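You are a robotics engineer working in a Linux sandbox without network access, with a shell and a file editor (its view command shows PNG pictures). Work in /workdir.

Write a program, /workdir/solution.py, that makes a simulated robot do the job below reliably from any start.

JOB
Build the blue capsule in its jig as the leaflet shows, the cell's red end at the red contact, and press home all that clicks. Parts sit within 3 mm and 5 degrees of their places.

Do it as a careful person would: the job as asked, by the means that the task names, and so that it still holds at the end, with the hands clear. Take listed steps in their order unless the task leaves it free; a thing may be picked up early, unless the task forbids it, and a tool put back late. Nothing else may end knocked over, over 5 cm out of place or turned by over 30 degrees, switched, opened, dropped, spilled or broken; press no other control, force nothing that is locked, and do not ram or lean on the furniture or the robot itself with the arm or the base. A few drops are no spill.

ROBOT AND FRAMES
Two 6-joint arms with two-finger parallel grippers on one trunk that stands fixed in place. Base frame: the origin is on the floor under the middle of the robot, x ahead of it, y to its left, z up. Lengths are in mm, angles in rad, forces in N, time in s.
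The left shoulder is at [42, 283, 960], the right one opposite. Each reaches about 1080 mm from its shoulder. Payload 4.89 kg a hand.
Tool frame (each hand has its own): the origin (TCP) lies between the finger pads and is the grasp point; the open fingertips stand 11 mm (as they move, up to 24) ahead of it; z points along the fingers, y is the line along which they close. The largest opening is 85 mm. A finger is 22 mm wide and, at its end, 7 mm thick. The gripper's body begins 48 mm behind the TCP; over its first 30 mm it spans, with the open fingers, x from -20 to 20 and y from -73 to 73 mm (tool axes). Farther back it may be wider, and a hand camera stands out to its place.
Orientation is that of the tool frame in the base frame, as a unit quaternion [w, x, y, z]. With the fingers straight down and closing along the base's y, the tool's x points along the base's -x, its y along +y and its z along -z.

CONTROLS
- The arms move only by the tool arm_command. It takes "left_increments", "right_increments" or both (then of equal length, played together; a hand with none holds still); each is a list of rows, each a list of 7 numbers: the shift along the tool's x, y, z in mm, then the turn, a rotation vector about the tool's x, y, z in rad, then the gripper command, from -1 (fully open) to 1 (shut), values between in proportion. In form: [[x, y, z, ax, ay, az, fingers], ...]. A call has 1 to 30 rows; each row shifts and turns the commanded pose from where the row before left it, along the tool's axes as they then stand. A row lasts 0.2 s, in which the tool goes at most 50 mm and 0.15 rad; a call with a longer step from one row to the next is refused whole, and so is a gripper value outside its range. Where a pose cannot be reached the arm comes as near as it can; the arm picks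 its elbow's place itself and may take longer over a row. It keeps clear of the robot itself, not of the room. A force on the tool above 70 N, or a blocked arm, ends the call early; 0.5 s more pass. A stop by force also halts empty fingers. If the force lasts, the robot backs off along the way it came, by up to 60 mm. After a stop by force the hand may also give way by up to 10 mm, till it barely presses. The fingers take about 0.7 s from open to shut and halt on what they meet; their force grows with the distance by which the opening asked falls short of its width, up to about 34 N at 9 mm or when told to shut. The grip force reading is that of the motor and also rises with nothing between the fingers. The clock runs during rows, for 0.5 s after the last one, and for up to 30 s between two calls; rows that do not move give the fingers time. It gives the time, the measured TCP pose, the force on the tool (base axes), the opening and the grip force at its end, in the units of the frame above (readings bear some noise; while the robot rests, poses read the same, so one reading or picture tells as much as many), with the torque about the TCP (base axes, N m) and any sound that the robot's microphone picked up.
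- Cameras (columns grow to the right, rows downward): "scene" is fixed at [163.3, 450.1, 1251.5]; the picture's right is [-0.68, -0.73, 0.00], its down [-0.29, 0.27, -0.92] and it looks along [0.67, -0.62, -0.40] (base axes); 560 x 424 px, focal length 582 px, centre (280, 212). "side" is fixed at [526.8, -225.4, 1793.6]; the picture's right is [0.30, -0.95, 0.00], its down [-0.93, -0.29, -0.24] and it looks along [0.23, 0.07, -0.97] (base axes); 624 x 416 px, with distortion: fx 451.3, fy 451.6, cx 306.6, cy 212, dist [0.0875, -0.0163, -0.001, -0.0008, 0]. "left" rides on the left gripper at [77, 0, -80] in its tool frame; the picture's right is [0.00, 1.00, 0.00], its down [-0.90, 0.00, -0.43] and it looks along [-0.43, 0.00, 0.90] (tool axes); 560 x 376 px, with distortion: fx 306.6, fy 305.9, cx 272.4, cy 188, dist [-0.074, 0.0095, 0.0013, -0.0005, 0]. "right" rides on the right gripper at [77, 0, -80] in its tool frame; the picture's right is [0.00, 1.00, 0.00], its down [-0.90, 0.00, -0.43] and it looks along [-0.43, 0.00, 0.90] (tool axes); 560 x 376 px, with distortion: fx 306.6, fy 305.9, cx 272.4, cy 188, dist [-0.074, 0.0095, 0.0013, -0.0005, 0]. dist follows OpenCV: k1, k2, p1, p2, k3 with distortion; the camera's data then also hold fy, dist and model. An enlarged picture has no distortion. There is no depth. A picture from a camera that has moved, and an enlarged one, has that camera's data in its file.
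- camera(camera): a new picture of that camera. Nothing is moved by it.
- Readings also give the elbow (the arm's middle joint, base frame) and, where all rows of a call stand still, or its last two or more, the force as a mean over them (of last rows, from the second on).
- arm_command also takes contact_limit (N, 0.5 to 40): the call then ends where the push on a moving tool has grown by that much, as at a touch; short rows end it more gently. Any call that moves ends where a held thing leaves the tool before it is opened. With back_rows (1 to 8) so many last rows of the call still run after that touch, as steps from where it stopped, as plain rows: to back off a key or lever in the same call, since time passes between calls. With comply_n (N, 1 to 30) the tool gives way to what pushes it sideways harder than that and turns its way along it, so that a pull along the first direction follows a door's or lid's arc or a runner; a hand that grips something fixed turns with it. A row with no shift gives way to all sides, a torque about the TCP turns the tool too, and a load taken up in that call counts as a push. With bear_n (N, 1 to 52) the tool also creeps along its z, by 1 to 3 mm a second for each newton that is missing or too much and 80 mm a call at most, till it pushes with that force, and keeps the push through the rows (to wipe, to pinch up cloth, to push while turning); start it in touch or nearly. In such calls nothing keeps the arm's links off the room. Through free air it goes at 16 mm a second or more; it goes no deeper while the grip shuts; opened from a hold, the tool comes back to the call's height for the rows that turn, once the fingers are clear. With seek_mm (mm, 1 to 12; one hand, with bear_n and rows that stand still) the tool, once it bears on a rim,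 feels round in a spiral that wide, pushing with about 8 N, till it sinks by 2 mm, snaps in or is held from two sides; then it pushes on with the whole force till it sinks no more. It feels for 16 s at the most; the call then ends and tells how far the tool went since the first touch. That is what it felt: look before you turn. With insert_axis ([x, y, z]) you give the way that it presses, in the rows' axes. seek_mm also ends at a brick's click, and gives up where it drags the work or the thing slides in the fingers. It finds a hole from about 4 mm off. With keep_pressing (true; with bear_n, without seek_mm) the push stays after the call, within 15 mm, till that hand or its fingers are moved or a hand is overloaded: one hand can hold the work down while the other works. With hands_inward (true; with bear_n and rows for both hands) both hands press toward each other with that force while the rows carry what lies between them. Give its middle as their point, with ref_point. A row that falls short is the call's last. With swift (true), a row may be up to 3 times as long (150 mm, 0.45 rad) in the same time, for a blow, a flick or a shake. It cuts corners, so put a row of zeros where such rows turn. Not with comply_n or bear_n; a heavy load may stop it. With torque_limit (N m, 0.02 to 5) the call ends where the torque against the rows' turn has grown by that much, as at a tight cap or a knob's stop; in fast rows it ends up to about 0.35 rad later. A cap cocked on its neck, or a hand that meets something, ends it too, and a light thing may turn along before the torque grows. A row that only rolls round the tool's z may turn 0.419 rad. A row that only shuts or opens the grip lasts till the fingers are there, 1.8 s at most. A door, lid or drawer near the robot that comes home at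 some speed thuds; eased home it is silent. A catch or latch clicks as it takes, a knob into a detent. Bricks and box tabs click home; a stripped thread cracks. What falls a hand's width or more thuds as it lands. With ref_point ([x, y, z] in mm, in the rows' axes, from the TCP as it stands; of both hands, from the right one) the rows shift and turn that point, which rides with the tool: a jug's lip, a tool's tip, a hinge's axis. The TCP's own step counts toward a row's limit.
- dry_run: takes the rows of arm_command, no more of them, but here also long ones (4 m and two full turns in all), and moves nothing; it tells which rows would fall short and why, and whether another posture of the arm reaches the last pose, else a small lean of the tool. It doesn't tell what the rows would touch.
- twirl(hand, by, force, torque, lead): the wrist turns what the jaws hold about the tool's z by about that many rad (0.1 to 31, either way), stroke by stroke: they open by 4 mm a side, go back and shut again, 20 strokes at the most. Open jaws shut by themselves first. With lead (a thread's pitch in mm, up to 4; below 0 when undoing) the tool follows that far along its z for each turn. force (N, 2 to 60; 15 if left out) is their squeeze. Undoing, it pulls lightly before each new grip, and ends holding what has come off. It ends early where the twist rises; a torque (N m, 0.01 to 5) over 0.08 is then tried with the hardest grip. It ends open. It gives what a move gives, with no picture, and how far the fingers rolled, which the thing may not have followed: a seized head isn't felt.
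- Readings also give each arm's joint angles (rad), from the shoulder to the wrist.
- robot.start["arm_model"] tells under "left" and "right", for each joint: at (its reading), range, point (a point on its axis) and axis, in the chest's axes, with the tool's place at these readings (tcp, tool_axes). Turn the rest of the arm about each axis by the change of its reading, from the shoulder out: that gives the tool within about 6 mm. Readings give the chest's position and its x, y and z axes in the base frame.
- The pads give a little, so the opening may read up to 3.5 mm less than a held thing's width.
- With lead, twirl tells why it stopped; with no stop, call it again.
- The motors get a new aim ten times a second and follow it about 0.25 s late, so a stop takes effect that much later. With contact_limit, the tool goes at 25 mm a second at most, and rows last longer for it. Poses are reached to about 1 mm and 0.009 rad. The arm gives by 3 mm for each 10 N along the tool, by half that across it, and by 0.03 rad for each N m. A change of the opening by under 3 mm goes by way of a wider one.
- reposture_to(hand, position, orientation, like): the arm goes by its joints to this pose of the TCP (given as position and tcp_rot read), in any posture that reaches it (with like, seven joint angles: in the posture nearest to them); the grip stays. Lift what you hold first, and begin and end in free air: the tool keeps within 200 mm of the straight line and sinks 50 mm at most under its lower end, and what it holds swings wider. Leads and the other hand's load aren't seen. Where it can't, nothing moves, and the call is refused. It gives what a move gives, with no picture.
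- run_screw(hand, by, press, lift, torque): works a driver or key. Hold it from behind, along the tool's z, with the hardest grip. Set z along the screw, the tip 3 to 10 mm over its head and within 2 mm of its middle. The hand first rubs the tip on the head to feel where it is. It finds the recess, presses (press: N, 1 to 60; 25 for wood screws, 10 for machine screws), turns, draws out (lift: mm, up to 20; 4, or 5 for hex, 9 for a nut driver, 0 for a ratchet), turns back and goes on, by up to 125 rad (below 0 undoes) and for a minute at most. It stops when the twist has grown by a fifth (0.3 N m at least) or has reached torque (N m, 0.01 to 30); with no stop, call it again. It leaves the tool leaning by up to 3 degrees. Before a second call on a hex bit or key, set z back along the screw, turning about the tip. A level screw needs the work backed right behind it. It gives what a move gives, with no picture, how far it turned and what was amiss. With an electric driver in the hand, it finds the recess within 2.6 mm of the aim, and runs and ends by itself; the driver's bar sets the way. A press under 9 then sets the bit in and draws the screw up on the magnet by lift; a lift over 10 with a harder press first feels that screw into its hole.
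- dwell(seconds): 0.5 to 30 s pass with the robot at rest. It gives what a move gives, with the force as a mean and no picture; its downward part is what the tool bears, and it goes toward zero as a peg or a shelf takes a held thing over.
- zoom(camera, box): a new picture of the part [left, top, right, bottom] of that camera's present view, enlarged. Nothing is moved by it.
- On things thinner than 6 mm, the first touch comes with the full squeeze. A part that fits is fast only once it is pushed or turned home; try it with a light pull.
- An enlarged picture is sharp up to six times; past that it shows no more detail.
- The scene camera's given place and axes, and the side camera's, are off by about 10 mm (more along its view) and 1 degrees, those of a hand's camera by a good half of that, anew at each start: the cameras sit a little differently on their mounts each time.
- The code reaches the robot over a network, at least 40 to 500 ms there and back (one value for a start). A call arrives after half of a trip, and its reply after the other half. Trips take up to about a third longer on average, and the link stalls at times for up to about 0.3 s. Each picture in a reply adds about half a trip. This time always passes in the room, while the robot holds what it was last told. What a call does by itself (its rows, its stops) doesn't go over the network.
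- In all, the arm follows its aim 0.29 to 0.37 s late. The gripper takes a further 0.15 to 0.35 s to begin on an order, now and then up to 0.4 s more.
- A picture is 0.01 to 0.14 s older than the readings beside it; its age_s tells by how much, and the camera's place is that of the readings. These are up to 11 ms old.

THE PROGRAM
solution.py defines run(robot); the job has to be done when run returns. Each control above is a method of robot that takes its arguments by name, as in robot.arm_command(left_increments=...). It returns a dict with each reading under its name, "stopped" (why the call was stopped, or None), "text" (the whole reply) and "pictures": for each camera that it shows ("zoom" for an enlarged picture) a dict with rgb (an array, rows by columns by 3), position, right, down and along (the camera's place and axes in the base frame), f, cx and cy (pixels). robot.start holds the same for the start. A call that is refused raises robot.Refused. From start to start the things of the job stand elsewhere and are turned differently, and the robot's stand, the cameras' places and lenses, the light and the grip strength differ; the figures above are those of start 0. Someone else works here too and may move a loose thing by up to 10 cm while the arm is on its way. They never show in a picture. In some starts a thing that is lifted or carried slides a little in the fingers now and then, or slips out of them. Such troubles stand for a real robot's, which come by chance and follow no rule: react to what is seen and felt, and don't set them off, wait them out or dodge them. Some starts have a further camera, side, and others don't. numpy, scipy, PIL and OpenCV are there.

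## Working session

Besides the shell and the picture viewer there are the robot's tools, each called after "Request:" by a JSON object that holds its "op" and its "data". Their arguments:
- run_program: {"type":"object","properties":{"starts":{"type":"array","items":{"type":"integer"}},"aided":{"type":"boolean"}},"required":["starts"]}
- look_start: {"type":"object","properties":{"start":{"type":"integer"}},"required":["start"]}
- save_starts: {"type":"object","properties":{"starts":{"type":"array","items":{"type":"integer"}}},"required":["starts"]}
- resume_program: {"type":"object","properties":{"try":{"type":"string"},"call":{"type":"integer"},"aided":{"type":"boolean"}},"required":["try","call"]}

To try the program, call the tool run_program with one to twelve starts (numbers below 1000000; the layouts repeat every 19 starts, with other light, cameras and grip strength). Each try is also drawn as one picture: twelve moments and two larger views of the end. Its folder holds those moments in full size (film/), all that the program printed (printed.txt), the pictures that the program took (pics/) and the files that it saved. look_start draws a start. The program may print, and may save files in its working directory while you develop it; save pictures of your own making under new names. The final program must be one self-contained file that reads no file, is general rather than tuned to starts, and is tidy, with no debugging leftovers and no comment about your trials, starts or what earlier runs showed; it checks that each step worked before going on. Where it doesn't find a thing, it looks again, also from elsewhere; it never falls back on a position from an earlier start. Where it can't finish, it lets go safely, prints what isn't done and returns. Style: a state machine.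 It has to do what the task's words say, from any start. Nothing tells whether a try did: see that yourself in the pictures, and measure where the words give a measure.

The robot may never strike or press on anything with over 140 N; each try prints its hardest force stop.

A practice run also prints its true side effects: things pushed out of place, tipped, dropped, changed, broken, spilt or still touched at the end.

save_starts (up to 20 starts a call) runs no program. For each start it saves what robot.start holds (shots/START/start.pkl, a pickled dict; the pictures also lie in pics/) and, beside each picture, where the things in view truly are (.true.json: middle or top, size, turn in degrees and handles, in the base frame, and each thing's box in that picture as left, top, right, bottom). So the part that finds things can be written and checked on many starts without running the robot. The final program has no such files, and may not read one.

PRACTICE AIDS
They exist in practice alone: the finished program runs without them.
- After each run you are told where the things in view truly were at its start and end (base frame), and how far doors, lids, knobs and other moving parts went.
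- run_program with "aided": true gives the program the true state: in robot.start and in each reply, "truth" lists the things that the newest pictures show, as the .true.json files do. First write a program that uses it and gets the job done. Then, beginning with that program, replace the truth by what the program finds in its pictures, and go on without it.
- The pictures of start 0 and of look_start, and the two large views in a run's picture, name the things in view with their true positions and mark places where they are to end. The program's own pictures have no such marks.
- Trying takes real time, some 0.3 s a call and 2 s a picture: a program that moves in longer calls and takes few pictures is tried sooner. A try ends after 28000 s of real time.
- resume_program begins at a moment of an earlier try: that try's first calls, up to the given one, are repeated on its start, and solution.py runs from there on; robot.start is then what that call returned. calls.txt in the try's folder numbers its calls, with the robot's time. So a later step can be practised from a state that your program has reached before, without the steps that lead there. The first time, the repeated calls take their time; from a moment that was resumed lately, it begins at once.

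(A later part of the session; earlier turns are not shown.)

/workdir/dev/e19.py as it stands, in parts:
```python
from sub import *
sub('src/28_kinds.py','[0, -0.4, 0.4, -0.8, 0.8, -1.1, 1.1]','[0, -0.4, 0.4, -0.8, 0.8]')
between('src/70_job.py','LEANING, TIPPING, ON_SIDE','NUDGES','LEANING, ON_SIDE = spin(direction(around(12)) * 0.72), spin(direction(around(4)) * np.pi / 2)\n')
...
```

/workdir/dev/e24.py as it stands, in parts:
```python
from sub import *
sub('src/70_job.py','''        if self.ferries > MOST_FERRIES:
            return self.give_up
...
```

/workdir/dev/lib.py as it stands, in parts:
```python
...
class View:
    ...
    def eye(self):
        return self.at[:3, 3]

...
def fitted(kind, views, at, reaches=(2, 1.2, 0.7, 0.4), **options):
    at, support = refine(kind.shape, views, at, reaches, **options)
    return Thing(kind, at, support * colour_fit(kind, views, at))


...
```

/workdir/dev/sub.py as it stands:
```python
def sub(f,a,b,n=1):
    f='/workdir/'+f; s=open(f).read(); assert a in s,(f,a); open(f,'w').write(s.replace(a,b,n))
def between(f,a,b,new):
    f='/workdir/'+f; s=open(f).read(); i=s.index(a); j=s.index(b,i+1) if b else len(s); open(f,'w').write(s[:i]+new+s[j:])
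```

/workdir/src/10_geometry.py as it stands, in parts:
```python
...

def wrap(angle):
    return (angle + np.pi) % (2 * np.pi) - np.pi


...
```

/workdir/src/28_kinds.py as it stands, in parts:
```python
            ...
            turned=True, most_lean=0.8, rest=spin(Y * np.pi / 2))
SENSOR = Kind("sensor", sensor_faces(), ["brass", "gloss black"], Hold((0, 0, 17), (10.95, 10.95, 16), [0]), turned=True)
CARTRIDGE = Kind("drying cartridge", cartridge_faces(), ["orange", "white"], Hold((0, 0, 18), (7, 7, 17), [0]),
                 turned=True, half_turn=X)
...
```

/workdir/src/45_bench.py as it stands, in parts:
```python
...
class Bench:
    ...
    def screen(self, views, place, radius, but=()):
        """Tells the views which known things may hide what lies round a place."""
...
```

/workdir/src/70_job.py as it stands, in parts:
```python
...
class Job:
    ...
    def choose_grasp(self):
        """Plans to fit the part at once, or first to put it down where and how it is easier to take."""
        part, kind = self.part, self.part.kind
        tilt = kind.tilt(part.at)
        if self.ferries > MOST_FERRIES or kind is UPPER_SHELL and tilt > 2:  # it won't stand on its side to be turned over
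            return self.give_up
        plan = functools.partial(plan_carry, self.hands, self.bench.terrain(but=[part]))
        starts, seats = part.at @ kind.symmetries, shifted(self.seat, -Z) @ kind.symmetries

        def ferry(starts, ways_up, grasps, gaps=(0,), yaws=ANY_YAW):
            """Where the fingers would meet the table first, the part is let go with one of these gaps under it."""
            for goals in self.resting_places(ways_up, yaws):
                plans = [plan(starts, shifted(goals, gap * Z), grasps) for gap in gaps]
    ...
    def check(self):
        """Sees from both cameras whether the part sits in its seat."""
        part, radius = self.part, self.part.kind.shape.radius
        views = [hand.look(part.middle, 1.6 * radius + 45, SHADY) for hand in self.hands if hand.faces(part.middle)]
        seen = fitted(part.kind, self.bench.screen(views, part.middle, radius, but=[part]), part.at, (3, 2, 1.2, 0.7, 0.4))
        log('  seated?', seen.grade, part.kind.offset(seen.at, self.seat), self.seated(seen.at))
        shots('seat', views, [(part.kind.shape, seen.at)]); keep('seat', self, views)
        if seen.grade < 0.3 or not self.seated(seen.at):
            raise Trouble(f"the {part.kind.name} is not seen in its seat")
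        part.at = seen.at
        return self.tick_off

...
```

```bash
cd /workdir; cat src/50_hand.py src/60_grasping.py; sed -n 1,150p src/30_vision.py
```

```text
# ------------------------------------------------------------------------------- hands

FLYING_HEIGHT, ARMS_APART = 20.0, 115.0


def camera_aims(*angles):
    """Turns of a camera that put its target so many rad right of and below the picture's middle."""
    return turn(np.array([[down, -right, 0] for right, down in angles]))


CAMERA_AIMS = camera_aims((0, -0.15), (0, -0.38), (0, 0.1), (-0.45, -0.2), (0.45, -0.2))


class Hand(Arm):
    """An arm that finds its way over the bench, past the other arm and with its load."""

    def __init__(self, robot, name, bench):
        super().__init__(robot, name)
        self.bench, self.other = bench, None
        self.home = pose([480, -470, 1050] * self.mirror, FINGERS_DOWN)
        self.load = None  # the thing in the fingers, with its pose in the tool frame
        self.load_width = 0.0

    def bulk(self, at):
        """Centres of balls that cover the hand as well as the arm."""
        hand = np.array([[0, 0, -10], [0, 40, -65], [0, -40, -65], [60, 0, -100]])
        return np.concatenate([apply(at, hand), self.balls(at)], -2)

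    def gap(self, at):
        """How near the balls of the two arms come, centre to centre, allowing for the stouter upper arms."""
        gaps = length(self.bulk(at)[..., None, :] - self.other.bulk(self.other.at))
        gaps[..., -4:, :] -= 40
        gaps[..., -4:] -= 40
        return gaps.min((-2, -1))

    def headroom(self, at, openings):
        """How far all of the arm and its load stay above the things near them."""
        points = [hand_points(opening) for opening in openings]
        if self.load:
            points.append(apply(self.load.at, self.load.kind.shape.points[:200]))
        terrain, points = self.bench.terrain(), apply(at, np.concatenate(points))
        unseen = self.bench.unseen - 15 * bool(self.load)  # parts are carried low, so that they can't fall far
        return np.min([terrain.headroom(points, 15), terrain.headroom(self.balls(at), 50) - 45,
                       points[..., 2].min(-1) - self.bench.level - unseen], 0)

    def route(self, goal, opening):
        """Rows that lead to the goal over all that is in between; None if there is no way."""
        halfway = self.path(self.aim, goal, split=2)
        halfway = halfway[len(halfway) // 2 - 1]
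        detours = [shifted(at, shift * self.mirror) for at in (halfway, self.aim)
                   for shift in ((-120, 0, 0), (-240, 0, 30), (-100, -150, 60))]
        least_gap, step = min(ARMS_APART, self.gap(self.aim)) - 8, 25 if self.load else 40
        for stops in [[self.aim, goal]] + [[self.aim, detour, goal] for detour in detours]:
            way = np.concatenate([stops[:1]] + [self.path(*leg, step, 4) for leg in itertools.pairwise(stops)])
            lack = np.maximum(FLYING_HEIGHT - self.headroom(way, {self.opening, opening}), 0)
            away = np.abs(np.arange(0, len(way), 4)[:, None] - np.arange(len(way)))
            lift = (lack - 5 * np.maximum(away - 3, 0)).max(1)
            rows = shifted(way[::4], lift[:, None] * Z)
            if lift.max() < 200 and ((self.spare_reach(rows) > 0) & (self.gap(rows) > least_gap))[1:].all():
                rise = self.path(self.aim, rows[0], 20) if lift[0] > 2 else []
                return [*rise, *rows[1:], *(self.path(rows[-1], goal, 20) if lift[-1] else [])]
        return None

    def travel(self, goal, opening=None, insist=True):
        """Flies to the goal; if need be, the other arm makes way first."""
        rows = self.route(goal, self.opening if opening is None else opening)
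        if rows is not None:
            return self.fly(rows, opening)
        if not insist:
            raise Trouble(f"the {self.name} arm finds no clear way")
        self.other.park(insist=False)
        self.travel(goal, opening, insist=False)

    def park(self, insist=True):
        if length(self.aim[:3, 3] - self.home[:3, 3]) > 20:
            roll = np.clip(self.angles(self.aim)[3], -2, 2)
            self.travel(self.compose(self.home[:3, 3], *roll * Z), insist=insist)

    def vantages(self, point, distances, wish, aims=CAMERA_AIMS):
        """Poses from which the camera has a clear sight of a point, with their costs, best first.

        wish gives a cost for each pose and the direction from the point to its camera.
        """
        azimuth, slant, distance = grid(around(16), [0.02, 0.3, 0.55, 0.8, 1.05, 1.2, 1.3], distances)
        sights = direction(azimuth, slant)
        lines = point + sights[:, None] * np.arange(35, 200, 5)[:, None]
        room = self.bench.terrain().headroom(lines, 4)
        clear = room >= min(0, room.max() - 12)
        sight, roll, aim = grid(np.flatnonzero(clear), around(16), np.arange(len(aims)))
        sights, distance = sights[sight], distance[sight]
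        axes = axes_from(Y + 0.01 * X, -sights) @ turn(roll[:, None] * Z) @ aims[aim]
        tools = pose(point + sights * distance[:, None], axes) @ inverse(self.camera.mount)
        travel = (length(np.transpose(self.angles(tools)[1:]) - self.angles(self.aim)[1:])
                  + length(tools[:, :3, 3] - self.aim[:3, 3]) / 300)
        costs = (wish(tools, sights) + 2 * np.abs(np.log(distance / distances[0])) + 0.15 * travel
                 + 0.3 * angle_between(tools[:, :3, 2], -Z) ** 2 + 0.3 * angle_between(aims[aim, 2], Z))
        order = np.flatnonzero(self.spare_reach(tools) > 8)
        order = order[np.argsort(costs[order])]
        for batch in np.array_split(order, len(order) // 200 + 1):
            free = ((self.gap(tools[batch]) > ARMS_APART + 10)
                    & (self.headroom(tools[batch], [FULL_OPENING]) > FLYING_HEIGHT))
            yield from zip(costs[batch[free]], tools[batch[free]])

    def go_and_see(self, point, distances, wish, aims=CAMERA_AIMS):
        for _, tool in itertools.islice(self.vantages(point, distances, wish, aims), 0, 200, 8):
            rows = self.route(tool, FULL_OPENING)
            if rows:
                return self.fly(rows, FULL_OPENING)
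        raise Trouble(f"the {self.name} camera can't get a sight of {np.round(point)}")

    def picture(self, box):
        picture = self.robot.zoom(camera=self.name, box=[float(side) for side in box])["pictures"]["zoom"]
        hands = [apply(hand.at, gripper_triangles(hand.opening)) for hand in (self, self.other)]
        return View(self.camera, picture, np.concatenate(hands))

    def faces(self, point):
        return angle_between(apply(inverse(self.at @ self.camera.mount), point), Z) < 0.6

    def look(self, point, span, lights=PLAIN):
        """A picture of what lies round a point, span mm high."""
        view = self.picture(self.camera.box(self.at, point, span))
        view.lights = lights
        return view
# --------------------------------------------------------------------- choosing a grasp

Plan = collections.namedtuple("Plan", "cost hand width pick goal slack", defaults=[None] * 5)
NO_PLAN = Plan(np.inf)
PICK_PLAY, RELEASE_PLAY = 8.0, 5.0  # how much wider than the part the fingers open
CRAMPED = {8: 0.15, 4: 0.5, 2: 1.5, 1: np.inf}  # what it costs to pass within so many mm of something


def way_out(tool):
    """The steepest direction in which the open fingers leave a part."""
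    closing = tool[:3, 1]
    return unit(Z - closing * closing[2])


def stance_costs(hand, tools, openings, terrain, exact=True, gap=1.2):
    """How awkward these tool poses are; infinite where the hand can't be. Roughly, they cost less."""
    tilt, slope = angle_between(tools[:, :3, 2], -Z), np.abs(tools[:, 2, 1])
    costs = np.where((tilt < 1.15) & (slope < 0.7), 1.5 * tilt ** 2 + 3 * slope ** 2, np.inf)
    live = np.flatnonzero(np.isfinite(costs))
    if len(live):
        spare, roll = hand.spare_reach(shifted(tools[live], 30 * Z)), np.abs(hand.angles(tools[live])[3])
        costs[live] += (np.where(spare > 8, 0.6 * np.maximum(1 - spare / 60, 0), np.inf)
                        + 0.03 * roll + 2 * np.maximum(roll - 2.5, 0))
    tips = np.concatenate([fingertip_points(opening, 3.3 if exact else 30) for opening in openings])
    live = np.flatnonzero(np.isfinite(costs))
    for batch in np.array_split(live, len(live) * len(tips) // 300000 + 1):
        points = apply(tools[batch], tips)
        for margin, cost in CRAMPED.items():
            tight = terrain.headroom(points, margin) < gap
            batch, points = batch[tight], points[tight]
            costs[batch] += cost
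    live = np.flatnonzero(np.isfinite(costs))
    if len(live):
        body = body_points(max(openings))[np.s_[:] if exact else np.s_[::12]]
        costs[live[(terrain.headroom(apply(tools[live], body), 12) < 4)
                   | (terrain.headroom(hand.balls(tools[live]), 45) < 45)]] = np.inf
    return costs


def cheapest_grasp(hand, grasps, ends, terrain, to_beat):
    """The grasp that suits both ends of a carry. Each end is a choice of poses for the part.

    All pairings are costed roughly; only those that could be the best are looked at closely.
    """
    tools = [end[None] @ grasps.tools[:, None] for end in ends]
    openings = [(grasps.width, grasps.width + play) for play in (PICK_PLAY, RELEASE_PLAY)]
    costs, live = [np.full(at.shape[:2], np.inf) for at in tools], grasps.costs < to_beat
    for table, at, opening in zip(costs, tools, openings):
        table[live] = stance_costs(hand, at[live].reshape(-1, 4, 4), opening, terrain, False).reshape(-1, at.shape[1])
        live &= np.isfinite(table.min(1))
    rough = [np.ones(table.shape, bool) for table in costs]
    while True:
        totals = grasps.costs + costs[0].min(1) + 1.5 * costs[1].min(1)
        leading = np.argsort(totals)[:min(40, np.sum(totals < to_beat))]
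        if not len(leading):
            return NO_PLAN
        choices = [table[leading].argmin(1) for table in costs]
        first, pick, place = leading[0], choices[0][0], choices[1][0]
        if not rough[0][first, pick] and not rough[1][first, place]:
            return Plan(totals[first], hand, grasps.width, tools[0][first, pick],
                        ends[1][place] @ inverse(ends[0][pick]) @ ends[0][0], grasps.slack)
        for end, choice in enumerate(choices):
            new = rough[end][leading, choice]
            cells = leading[new], choice[new]
            costs[end][cells] = stance_costs(hand, tools[end][cells], openings[end], terrain)
            rough[end][cells] = False


def plan_carry(hands, terrain, starts, goals, grasp_sets):
    """The easiest way for one of the hands to take a thing to one of the goals.

    The starts are the thing's pose and then those that are just like it.
    """
    best = NO_PLAN
    for hand, grasps in itertools.product(hands, grasp_sets):
        if len(grasps.tools):
            plan = cheapest_grasp(hand, grasps, (starts, goals), terrain, best.cost)
            best = plan if plan.hand else best
    return best


def resting_places(bench, hands, thing, ways_up, yaws):
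    """Sets of poses for a thing, in these ways up, each on a roomy spot that the hands reach; the best first."""
    terrain, shape = bench.terrain(but=[thing]), thing.kind.shape
    bare = np.zeros(terrain.SIZE, np.uint8)
    cv2.fillConvexPoly(bare, (bench.table - terrain.CORNER)[:, ::-1].astype(np.int32), 1)
    bare[terrain.maps[0] > bench.level + 3] = 0
    spots = np.stack(grid(np.arange(600, 1000, 10), np.arange(-500, 500, 10), [bench.level]), -1)
    spare = cv2.distanceTransform(bare, cv2.DIST_L2, 5).take(terrain.cells(spots)) - min(shape.radius, 40)
    far = np.max([length((spots - hand.base)[:, :2]) for hand in hands], 0)
    costs = np.where(spare > 8, 0.03 * np.maximum(65 - spare, 0) + 0.005 * np.maximum(far - 840, 0) + far / 2000, np.inf)
    poses = (spin(yaws[:, None] * Z)[:, None] @ ways_up).reshape(-1, 4, 4)
    poses = shifted(poses, -np.c_[apply(poses, shape.middle)[:, :2], apply(poses, shape.corners)[..., 2].min(1)])
    while np.isfinite(costs.min()):
        spot = spots[costs.argmin()]
        fits = terrain.heights(apply(poses, shape.probes) + spot, 8).max(1) < bench.level + 3
        if fits.any():
            yield shifted(poses[fits], spot)
        costs[length(spots - spot) < (70 if fits.any() else 15)] = np.inf
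# ---------------------------------------------------------------------------- pictures

VIEW_SLIP = 0.0006  # rad by which a whole picture may be off, as the arm is not quite stiff
PLAIN, SHADY = (1.0,), (1.0, 0.6, 0.35)  # how brightly things are lit in the open, and in the fingers or the shell


class Camera:
    """A hand camera.

    Calibration finds its error, which is how it truly sits on its mount, and its offset,
    by which the readings of its arm differ from those of the other.
    """

    def __init__(self, picture):
        self.size = np.array(picture["rgb"].shape[1::-1], float)
        self.focal = picture["f"]
        self.centre = np.array([picture["cx"], picture["cy"]])
        self.bulge = np.asarray(picture.get("dist", (0, 0)))[:2]
        self.error, self.offset = pose(), np.zeros(3)
        self.table_colour = np.median(picture["rgb"], (0, 1))

    @property
    def mount(self):
        return CAMERA_MOUNT @ self.error

    def box(self, tool, point, span):
        """The part of the picture that shows a point and span mm round it."""
        seen = apply(inverse(tool @ self.mount), point)
        ray = seen[:2] / seen[2]
        ray = ray * (1 + self.bulge[0] * (ray @ ray) + self.bulge[1] * (ray @ ray) ** 2)
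        half = self.size / 2 * np.clip(span * self.focal / seen[2] / self.size[1], 1 / 6, 1)
        middle = np.clip(self.centre + self.focal * ray, half, self.size - half)
        return np.r_[np.maximum(middle - half, 0), np.minimum(middle + half, self.size)]


def tool_pose(picture):
    return pose(picture["position"], axes_from(picture["down"], picture["along"])) @ inverse(CAMERA_MOUNT)


def likeness(tones, paint):
    """From 0 to 1: how well these tones fit a paint, or an array of paints."""
    off, line = (tones - SHADES[paint]) / SPREADS[paint], ((GLARES - SHADES) / SPREADS)[paint]
    along, span = dot(off, line), dot(line, line)
    share = np.clip(along / span, 0, 1)
    miss = (dot(off, off) - share * (2 * along - share * span)) / 10
    return 1 / (1 + miss * miss * miss)


class View:
    """One undistorted picture of a hand camera. Its screens are triangles that hide things."""

    def __init__(self, camera, picture, screens):
        self.camera, self.picture, self.tool = camera, picture, tool_pose(picture)
        self.hands = self.screens = screens
        self.focal = picture["f"]
        self.size = np.array(picture["rgb"].shape[1::-1])
        self.centre = np.array([picture["cx"], picture["cy"]]) - 0.5
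        self.image = cv2.GaussianBlur(picture["rgb"].astype(np.uint16) * 256, (0, 0), 0.7)
        self.lights = PLAIN
        self.gauge_exposure()

    def gauge_exposure(self):
        """Where much of the table shows, its brightness tells how the picture was exposed."""
        self.exposure = 1.0
        tones = self.tones(self.image[::6, ::6].reshape(-1, 3) / np.float32(256))
        table = likeness(tones * np.float32([0.9, 1, 1]), PAINT["table"]) > 0.5
        if table.mean() > 0.15:
            self.exposure = float(np.exp(np.percentile(tones[table, 0], 60)))

    @property
    def at(self):
        return shifted(self.tool @ self.camera.mount, self.camera.offset)

    @property
    def eye(self):
        return self.at[:3, 3]

    def pixels(self, points):
        seen = apply(inverse(self.at), points)
        return self.centre + self.focal * seen[..., :2] / np.maximum(seen[..., 2:], 1)

    def rays(self, pixels):
        flat = (np.asarray(pixels, float) - self.centre) / self.focal
        return unit(np.concatenate([flat, np.ones_like(flat[..., :1])], -1)) @ self.at[:3, :3].T

    def on_level(self, pixels, height):
        rays = self.rays(pixels)
        return self.eye + rays * (height - self.eye[2]) / np.minimum(rays[..., 2:], -1e-3)

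    def inside(self, pixels):
        return ((pixels > 3) & (pixels < self.size - 4)).all(-1)

    def shows(self, points):
        """Which points lie in the picture with nothing known in front of them."""
        pixels = self.pixels(points)
        a, b, c = self.pixels(self.screens.reshape(-1, 3)).reshape(-1, 3, 2).transpose(1, 0, 2)
        near = ((np.minimum(np.minimum(a, b), c) < pixels.max(0, initial=0))
                & (np.maximum(np.maximum(a, b), c) > pixels.min(0, initial=np.inf))).all(1)
        return self.inside(pixels) & ~hidden(points - self.eye, self.screens[near] - self.eye, 1.0)

    def colours(self, pixels):
        return cv2.remap(self.image, pixels.astype(np.float32), None, cv2.INTER_LINEAR,
                         borderMode=cv2.BORDER_REPLICATE) / np.float32(256)

    def tones(self, colours):
        logs = np.log((colours / np.float32(self.exposure * self.camera.table_colour) + 0.08) / 1.08)
        return logs @ np.array([[1 / 3, 1, 0], [1 / 3, -1, -1], [1 / 3, 0, 1]], np.float32)

    def fits(self, colours, *paints):
        """How well these colours fit each of the paints, in whichever light suits them best."""
        tones = self.tones(np.stack([colours / np.float32(light) for light in self.lights]))
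        return [likeness(tones, paint).max(0) for paint in paints]


# ----------------------------------------------------------------------------- fitting

class Trace:
    """A shape's visible edges in one view, each matched with an edge of the picture."""

    def __init__(self, shape, view, at, most=320):
        self.shape, self.view = shape, view
        index, shown, weight = shape.edges_from(apply(inverse(at), view.eye), most)
        clear = view.shows(apply(at, shape.edge_points[index]))
        self.share = clear.mean() if len(clear) else 0.0
        self.index, self.shown, self.weight = index[clear], shown[clear], weight[clear]
        self.points = shape.edge_points[self.index]
        self.paints = np.where(self.shown, shape.edge_paints[self.index], PAINT["any"])
        self.slip = np.zeros(2)

    def match(self, at, reach):
        """Seeks the best edge up to reach mm to either side of each sample."""
        view, points = self.view, apply(at, self.points)
        pixels = view.pixels(points)
        along = unit(view.pixels(points + 0.1 * self.shape.tangents[self.index] @ at[:3, :3].T) - pixels)
        self.across = along[:, ::-1] * [-1, 1]
        pixels += self.slip
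        self.per_mm = view.focal / length(points.mean(0) - view.eye)
        self.reach = max(reach * self.per_mm, 2.0)
        steps = np.arange(-int(self.reach) - 4, int(self.reach) + 5)
        lines = pixels[:, None] + steps[:, None] * self.across[:, None]
        colours = sum(view.colours(lines + side * along[:, None]) for side in (-1.5, 0, 1.5)) / 3
        tones = view.tones(colours)
        light = (colours / 255) ** 2
        slope = length(light[:, 2:] - light[:, :-2])
        before, here, after = slope[:, 1:-3], slope[:, 2:-2], slope[:, 3:-1]
        change = length((tones[:, 4:-2] - tones[:, 2:-4]) * np.float32([1, 1.5, 1.5])) ** 2
        score = change / (change + 0.05 ** 2) * (0.6 + 0.4 * change / (change + 0.25 ** 2))
        score *= (here >= before) & (here > after)
        beside = np.s_[:, :-6], np.s_[:, 6:]
        for side, fits in enumerate(view.fits(colours, *self.paints.T[..., None])):
```

```bash
cd /workdir; sed -n 38,114p src/10_geometry.py; timeout 20 python3 - <<'P'
import numpy as np, scipy, warnings; warnings.simplefilter('ignore')
from scipy.spatial.transform import Rotation as R
print(scipy.__version__,np.__version__)
for v in (np.nan,np.inf):
    m=np.eye(3); m[0,0]=v
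    try: print(R.from_matrix(m).as_rotvec(),flush=True)
    except Exception as e: print(repr(e),flush=True)
P
echo rc $?; grep -n -A14 "def take_stock" dev/src_v1/70_job.py;  sed -n '/^def sightings/,/^def sameness/p' dev/src_v1/55_scout.py
```

```text
def turn(vector):
    return Rotation.from_rotvec(np.reshape(vector, (-1, 3))).as_matrix().reshape(np.shape(vector) + (3,))


def rotvec(matrix):
    return Rotation.from_matrix(matrix).as_rotvec()


def pose(position=(0, 0, 0), axes=np.eye(3)):
    position, axes = np.asarray(position, float), np.asarray(axes, float)
    result = np.zeros(np.broadcast_shapes(position.shape[:-1], axes.shape[:-2]) + (4, 4))
    result[..., :3, :3], result[..., :3, 3], result[..., 3, 3] = axes, position, 1
    return result


def spin(rotation_vector):
    return pose(axes=turn(rotation_vector))


def inverse(at):
    return np.linalg.inv(at)


def apply(at, points):
    """Points carried by a pose; a stack of poses gives a set of points for each."""
    origin = at[..., None, :3, 3] if np.ndim(points) > 1 else at[..., :3, 3]
    return points @ np.swapaxes(at[..., :3, :3], -1, -2) + origin


def shifted(at, shift):
    return pose(at[..., :3, 3] + shift, at[..., :3, :3])


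def angle_between(a, b):
    return np.arccos(np.clip(dot(unit(a), unit(b)), -1, 1))


def swing(a, b):
    """The shortest turn that takes direction a to direction b."""
    axis = np.cross(a, b)
    if length(axis) < 1e-6:
        axis = np.cross(a, X if abs(unit(a)[0]) < 0.9 else Y)
    return turn(unit(axis) * angle_between(a, b))


def direction(azimuth, slant=np.pi / 2):
    """The unit vector at this azimuth and this angle from straight up."""
    azimuth, slant = np.broadcast_arrays(azimuth, slant)
    return np.stack([np.cos(azimuth) * np.sin(slant), np.sin(azimuth) * np.sin(slant),
                     np.cos(slant)], -1)


def azimuth_of(v):
    return np.arctan2(v[..., 1], v[..., 0])


def axes_from(y, z):
    """Axes with this z, and with y as near to the given one as can be."""
    y, z = np.broadcast_arrays(y, unit(z))
    x = unit(np.cross(y, z))
    return np.stack([x, np.cross(z, x), z], -1)


def grid(*values):
    """All combinations of the values, as one flat array for each."""
    return [column.ravel() for column in np.meshgrid(*values, indexing="ij")]


def around(count):
    return np.arange(count) * 2 * np.pi / count


def all_directions(count):
    """Directions spread evenly over the sphere, from straight up to straight down."""
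    return direction(np.arange(count) * np.pi * (3 - np.sqrt(5)), np.arccos(np.linspace(1, -1, count)))
1.16.1 2.3.5
LinAlgError('SVD did not converge')
rc 124
120:    def take_stock(self, views):
121-        """Adds to the known things those that are lacking and that the views show."""
122-        kinds = BLOCKS[::-1] + sorted(PARTS, key=lambda kind: -kind.shape.radius)
123-        while kinds:
124-            kind = kinds.pop(0)
125-            wanted = (max(sum(step.kind is kind for step in STEPS), 1)
126-                      - sum(thing.kind is kind for thing in self.bench.things))
127-            if wanted > 0:
128-                barred = self.misses if kind is self.step.kind and self.searches % 3 else []
129-                for thing in sightings(self.bench, views, kind, wanted, barred)[:wanted]:
130-                    self.bench.things.append(thing)
131-                    kinds += self.forget_mistaken(thing)
132-        log('  stock', '; '.join(f'{t.kind.name} {t.middle.round()} {t.grade:.2f}' for t in self.bench.things[2:] if t not in self.built))
133-
134-    def forget_mistaken(self, thing):
def sightings(bench, views, kind, wanted, barred=()):
    """The things of a kind that some panoramas show away from the barred places, the surest first."""
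    doubtful = [thing for thing in bench.things if thing.kind in PARTS and thing.grade < SURE_GRADE]
    terrain, leads, tried, found = bench.terrain(but=bench.things if kind in BLOCKS else doubtful), [], [], []
    flat = [thing for thing in bench.things if thing.kind in BLOCKS]
    for view in bench.screen(views, np.zeros(3), np.inf, but=flat + doubtful):
        for pixel, odds in view.leads(kind, bench.level):
            ray = view.on_level(pixel, bench.level + np.arange(60, 9, -2)[:, None])
            leads.append((odds, ray[np.r_[ray[:-1, 2] < terrain.heights(ray[:-1], 1) + 10, True].argmax()]))
    doubt = 8 + 0.2 * kind.shape.radius
    for _, place in sorted(leads, key=lambda lead: -lead[0]):
        if len(tried) >= 40 or sum(thing.grade > SURE_GRADE for thing in found) >= wanted:
            break
        taken = tried + [thing.middle for thing in bench.things + found
                         if thing.kind is kind or thing.kind in PARTS and thing.grade > 0.85]
        if any(length(place - old) < doubt for old in taken):
            continue
        tried.append(place)
        chosen = views_of(views, place, kind.shape.radius)
        if chosen:
            thing = recognise(kind, chosen, place, doubt, bench.level, terrain)
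            rivals = [other for other in bench.things + found if other.grade > thing.grade
                      or other.kind.shape.radius > 1.5 * kind.shape.radius]
            if (thing.grade > LEAST_GRADE + 0.15 * (kind in BLOCKS)
                    and all(length((thing.middle - old)[:2]) > 12 for old in barred)
                    and not any(overlap(thing, other) for other in rivals)):
                found = [other for other in found if not overlap(thing, other)] + [thing]
    return sorted(found, key=lambda thing: -thing.grade)


def sameness(sights, views, point, enough=0.8):
```

```bash
cd /workdir/dev; cat > e25.py <<'P'
from sub import *
sub('src/10_geometry.py','Rotation.from_matrix(matrix)','Rotation.from_matrix(np.asarray_chkfinite(matrix))')
between('src/10_geometry.py','def wrap','def turn','')
sub('src/28_kinds.py','''(10.95, 10.95, 16), [0]), turned=True)''','''(10.95, 10.95, 16), [0]),
              turned=True)''')
sub('src/60_grasping.py','''    costs = np.where(spare > 8, 0.03 * np.maximum(65 - spare, 0) + 0.005 * np.maximum(far - 840, 0) + far / 2000, np.inf)
''','''    costs = 0.03 * np.maximum(65 - spare, 0) + 0.005 * np.maximum(far - 840, 0) + far / 2000
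    costs[spare <= 8] = np.inf
''')
sub('src/70_job.py','''  # it won't stand on its side to be turned over''','''  # which can't be turned over by way of its side''')
sub('src/70_job.py','''        seen = fitted(part.kind, self.bench.screen(views, part.middle, radius, but=[part]), part.at, (3, 2, 1.2, 0.7, 0.4))
''','''        self.bench.screen(views, part.middle, radius, but=[part])
        seen = fitted(part.kind, views, part.at, (3, 2, 1.2, 0.7, 0.4))
''')
sub('src/70_job.py','''  # which can't be turned over by way of its side''','''  # it has no side to be turned over on''')
P
python e25.py; cd ..; bash dev/build.sh dev/harness.py dev/drops.py; OMP_NUM_THREADS=1 timeout 300 python dev/t30.py 2>&1 | tail -25; bash dev/final.sh
```

```text
upper sh t180 give_up 0s
upper sh t180 give_up 0s
push pin t0 -(4.3,w14,l0)-> SEAT 0s
push pin t71 -(5.8,w14,l26)-> t0 -(4.3,w14,l0)-> SEAT 0s
push pin t71 -(5.8,w14,l26)-> t0 -(4.3,w14,l0)-> SEAT 0s
push pin t71 -(5.8,w14,l26)-> t0 -(4.3,w14,l0)-> SEAT 0s
push pin t90 -(8.0,w14,l34)-> t0 -(4.3,w14,l0)-> SEAT 0s
push pin t90 -(0.9,w15,l0)-> t90 -(8.5,w14,l34)-> t0 -(4.3,w14,l0)-> SEAT 2s
push pin t90 -(8.1,w14,l34)-> t0 -(4.3,w14,l0)-> SEAT 0s
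push pin t134 -(4.9,w14,l44)-> t90 -(6.3,w14,l56)-> t0 -(4.3,w14,l0)-> SEAT 1s
push pin t134 -(5.4,w14,l4)-> t90 -(0.9,w15,l0)-> t90 -(6.4,w14,l45)-> t0 -(4.3,w14,l0)-> SEAT 2s
push pin t134 -(5.4,w14,l4)-> t90 -(7.2,w14,l34)-> t0 -(4.3,w14,l0)-> SEAT 1s
push pin t180 -(7.0,w14,l56)-> t90+10 -(7.2,w14,l34)-> t0 -(4.3,w14,l0)-> SEAT 1s
push pin t180 -(7.0,w14,l56)-> t90+10 -(1.0,w15,l0)-> t90 -(6.4,w14,l45)-> t0 -(4.3,w14,l0)-> SEAT 2s
push pin t180 -(7.1,w14,l56)-> t90+10 -(0.9,w15,l0)-> t90 -(6.4,w14,l45)-> t0 -(4.3,w14,l0)-> SEAT 2s
rubber b t0 -(4.3,w19,l0)-> SEAT 0s
rubber b t56 -(4.2,w19,l45)-> t0 -(4.3,w19,l0)-> SEAT 0s
rubber b t56 -(4.6,w19,l23)-> t0 -(4.3,w19,l0)-> SEAT 0s
rubber b t56 -(4.3,w19,l45)-> t0 -(4.3,w19,l0)-> SEAT 0s
rubber b t90 -(5.8,w19,l56)-> t0+4 -(4.3,w19,l0)-> SEAT 0s
rubber b t90 -(1.7,w18,l0)-> t90 -(7.3,w19,l57)-> t0+2 -(4.3,w19,l0)-> SEAT 2s
rubber b t90 -(7.3,w19,l57)-> t0+2 -(4.3,w19,l0)-> SEAT 0s
rubber b t180 -(7.1,w19,l56)-> t90+10 -(7.8,w19,l34)-> t0+2 -(4.3,w19,l0)-> SEAT 1s
rubber b t180 -(7.1,w19,l56)-> t90+10 -(1.9,w18,l0)-> t90 -(6.1,w19,l45)-> t0+4 -(4.3,w19,l0)-> SEAT 3s
rubber b t180 -(7.1,w19,l56)-> t90+10 -(1.9,w18,l0)-> t90 -(6.1,w19,l45)-> t0+4 -(4.3,w19,l0)-> SEAT 3s
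2387 lines; longest 120
```

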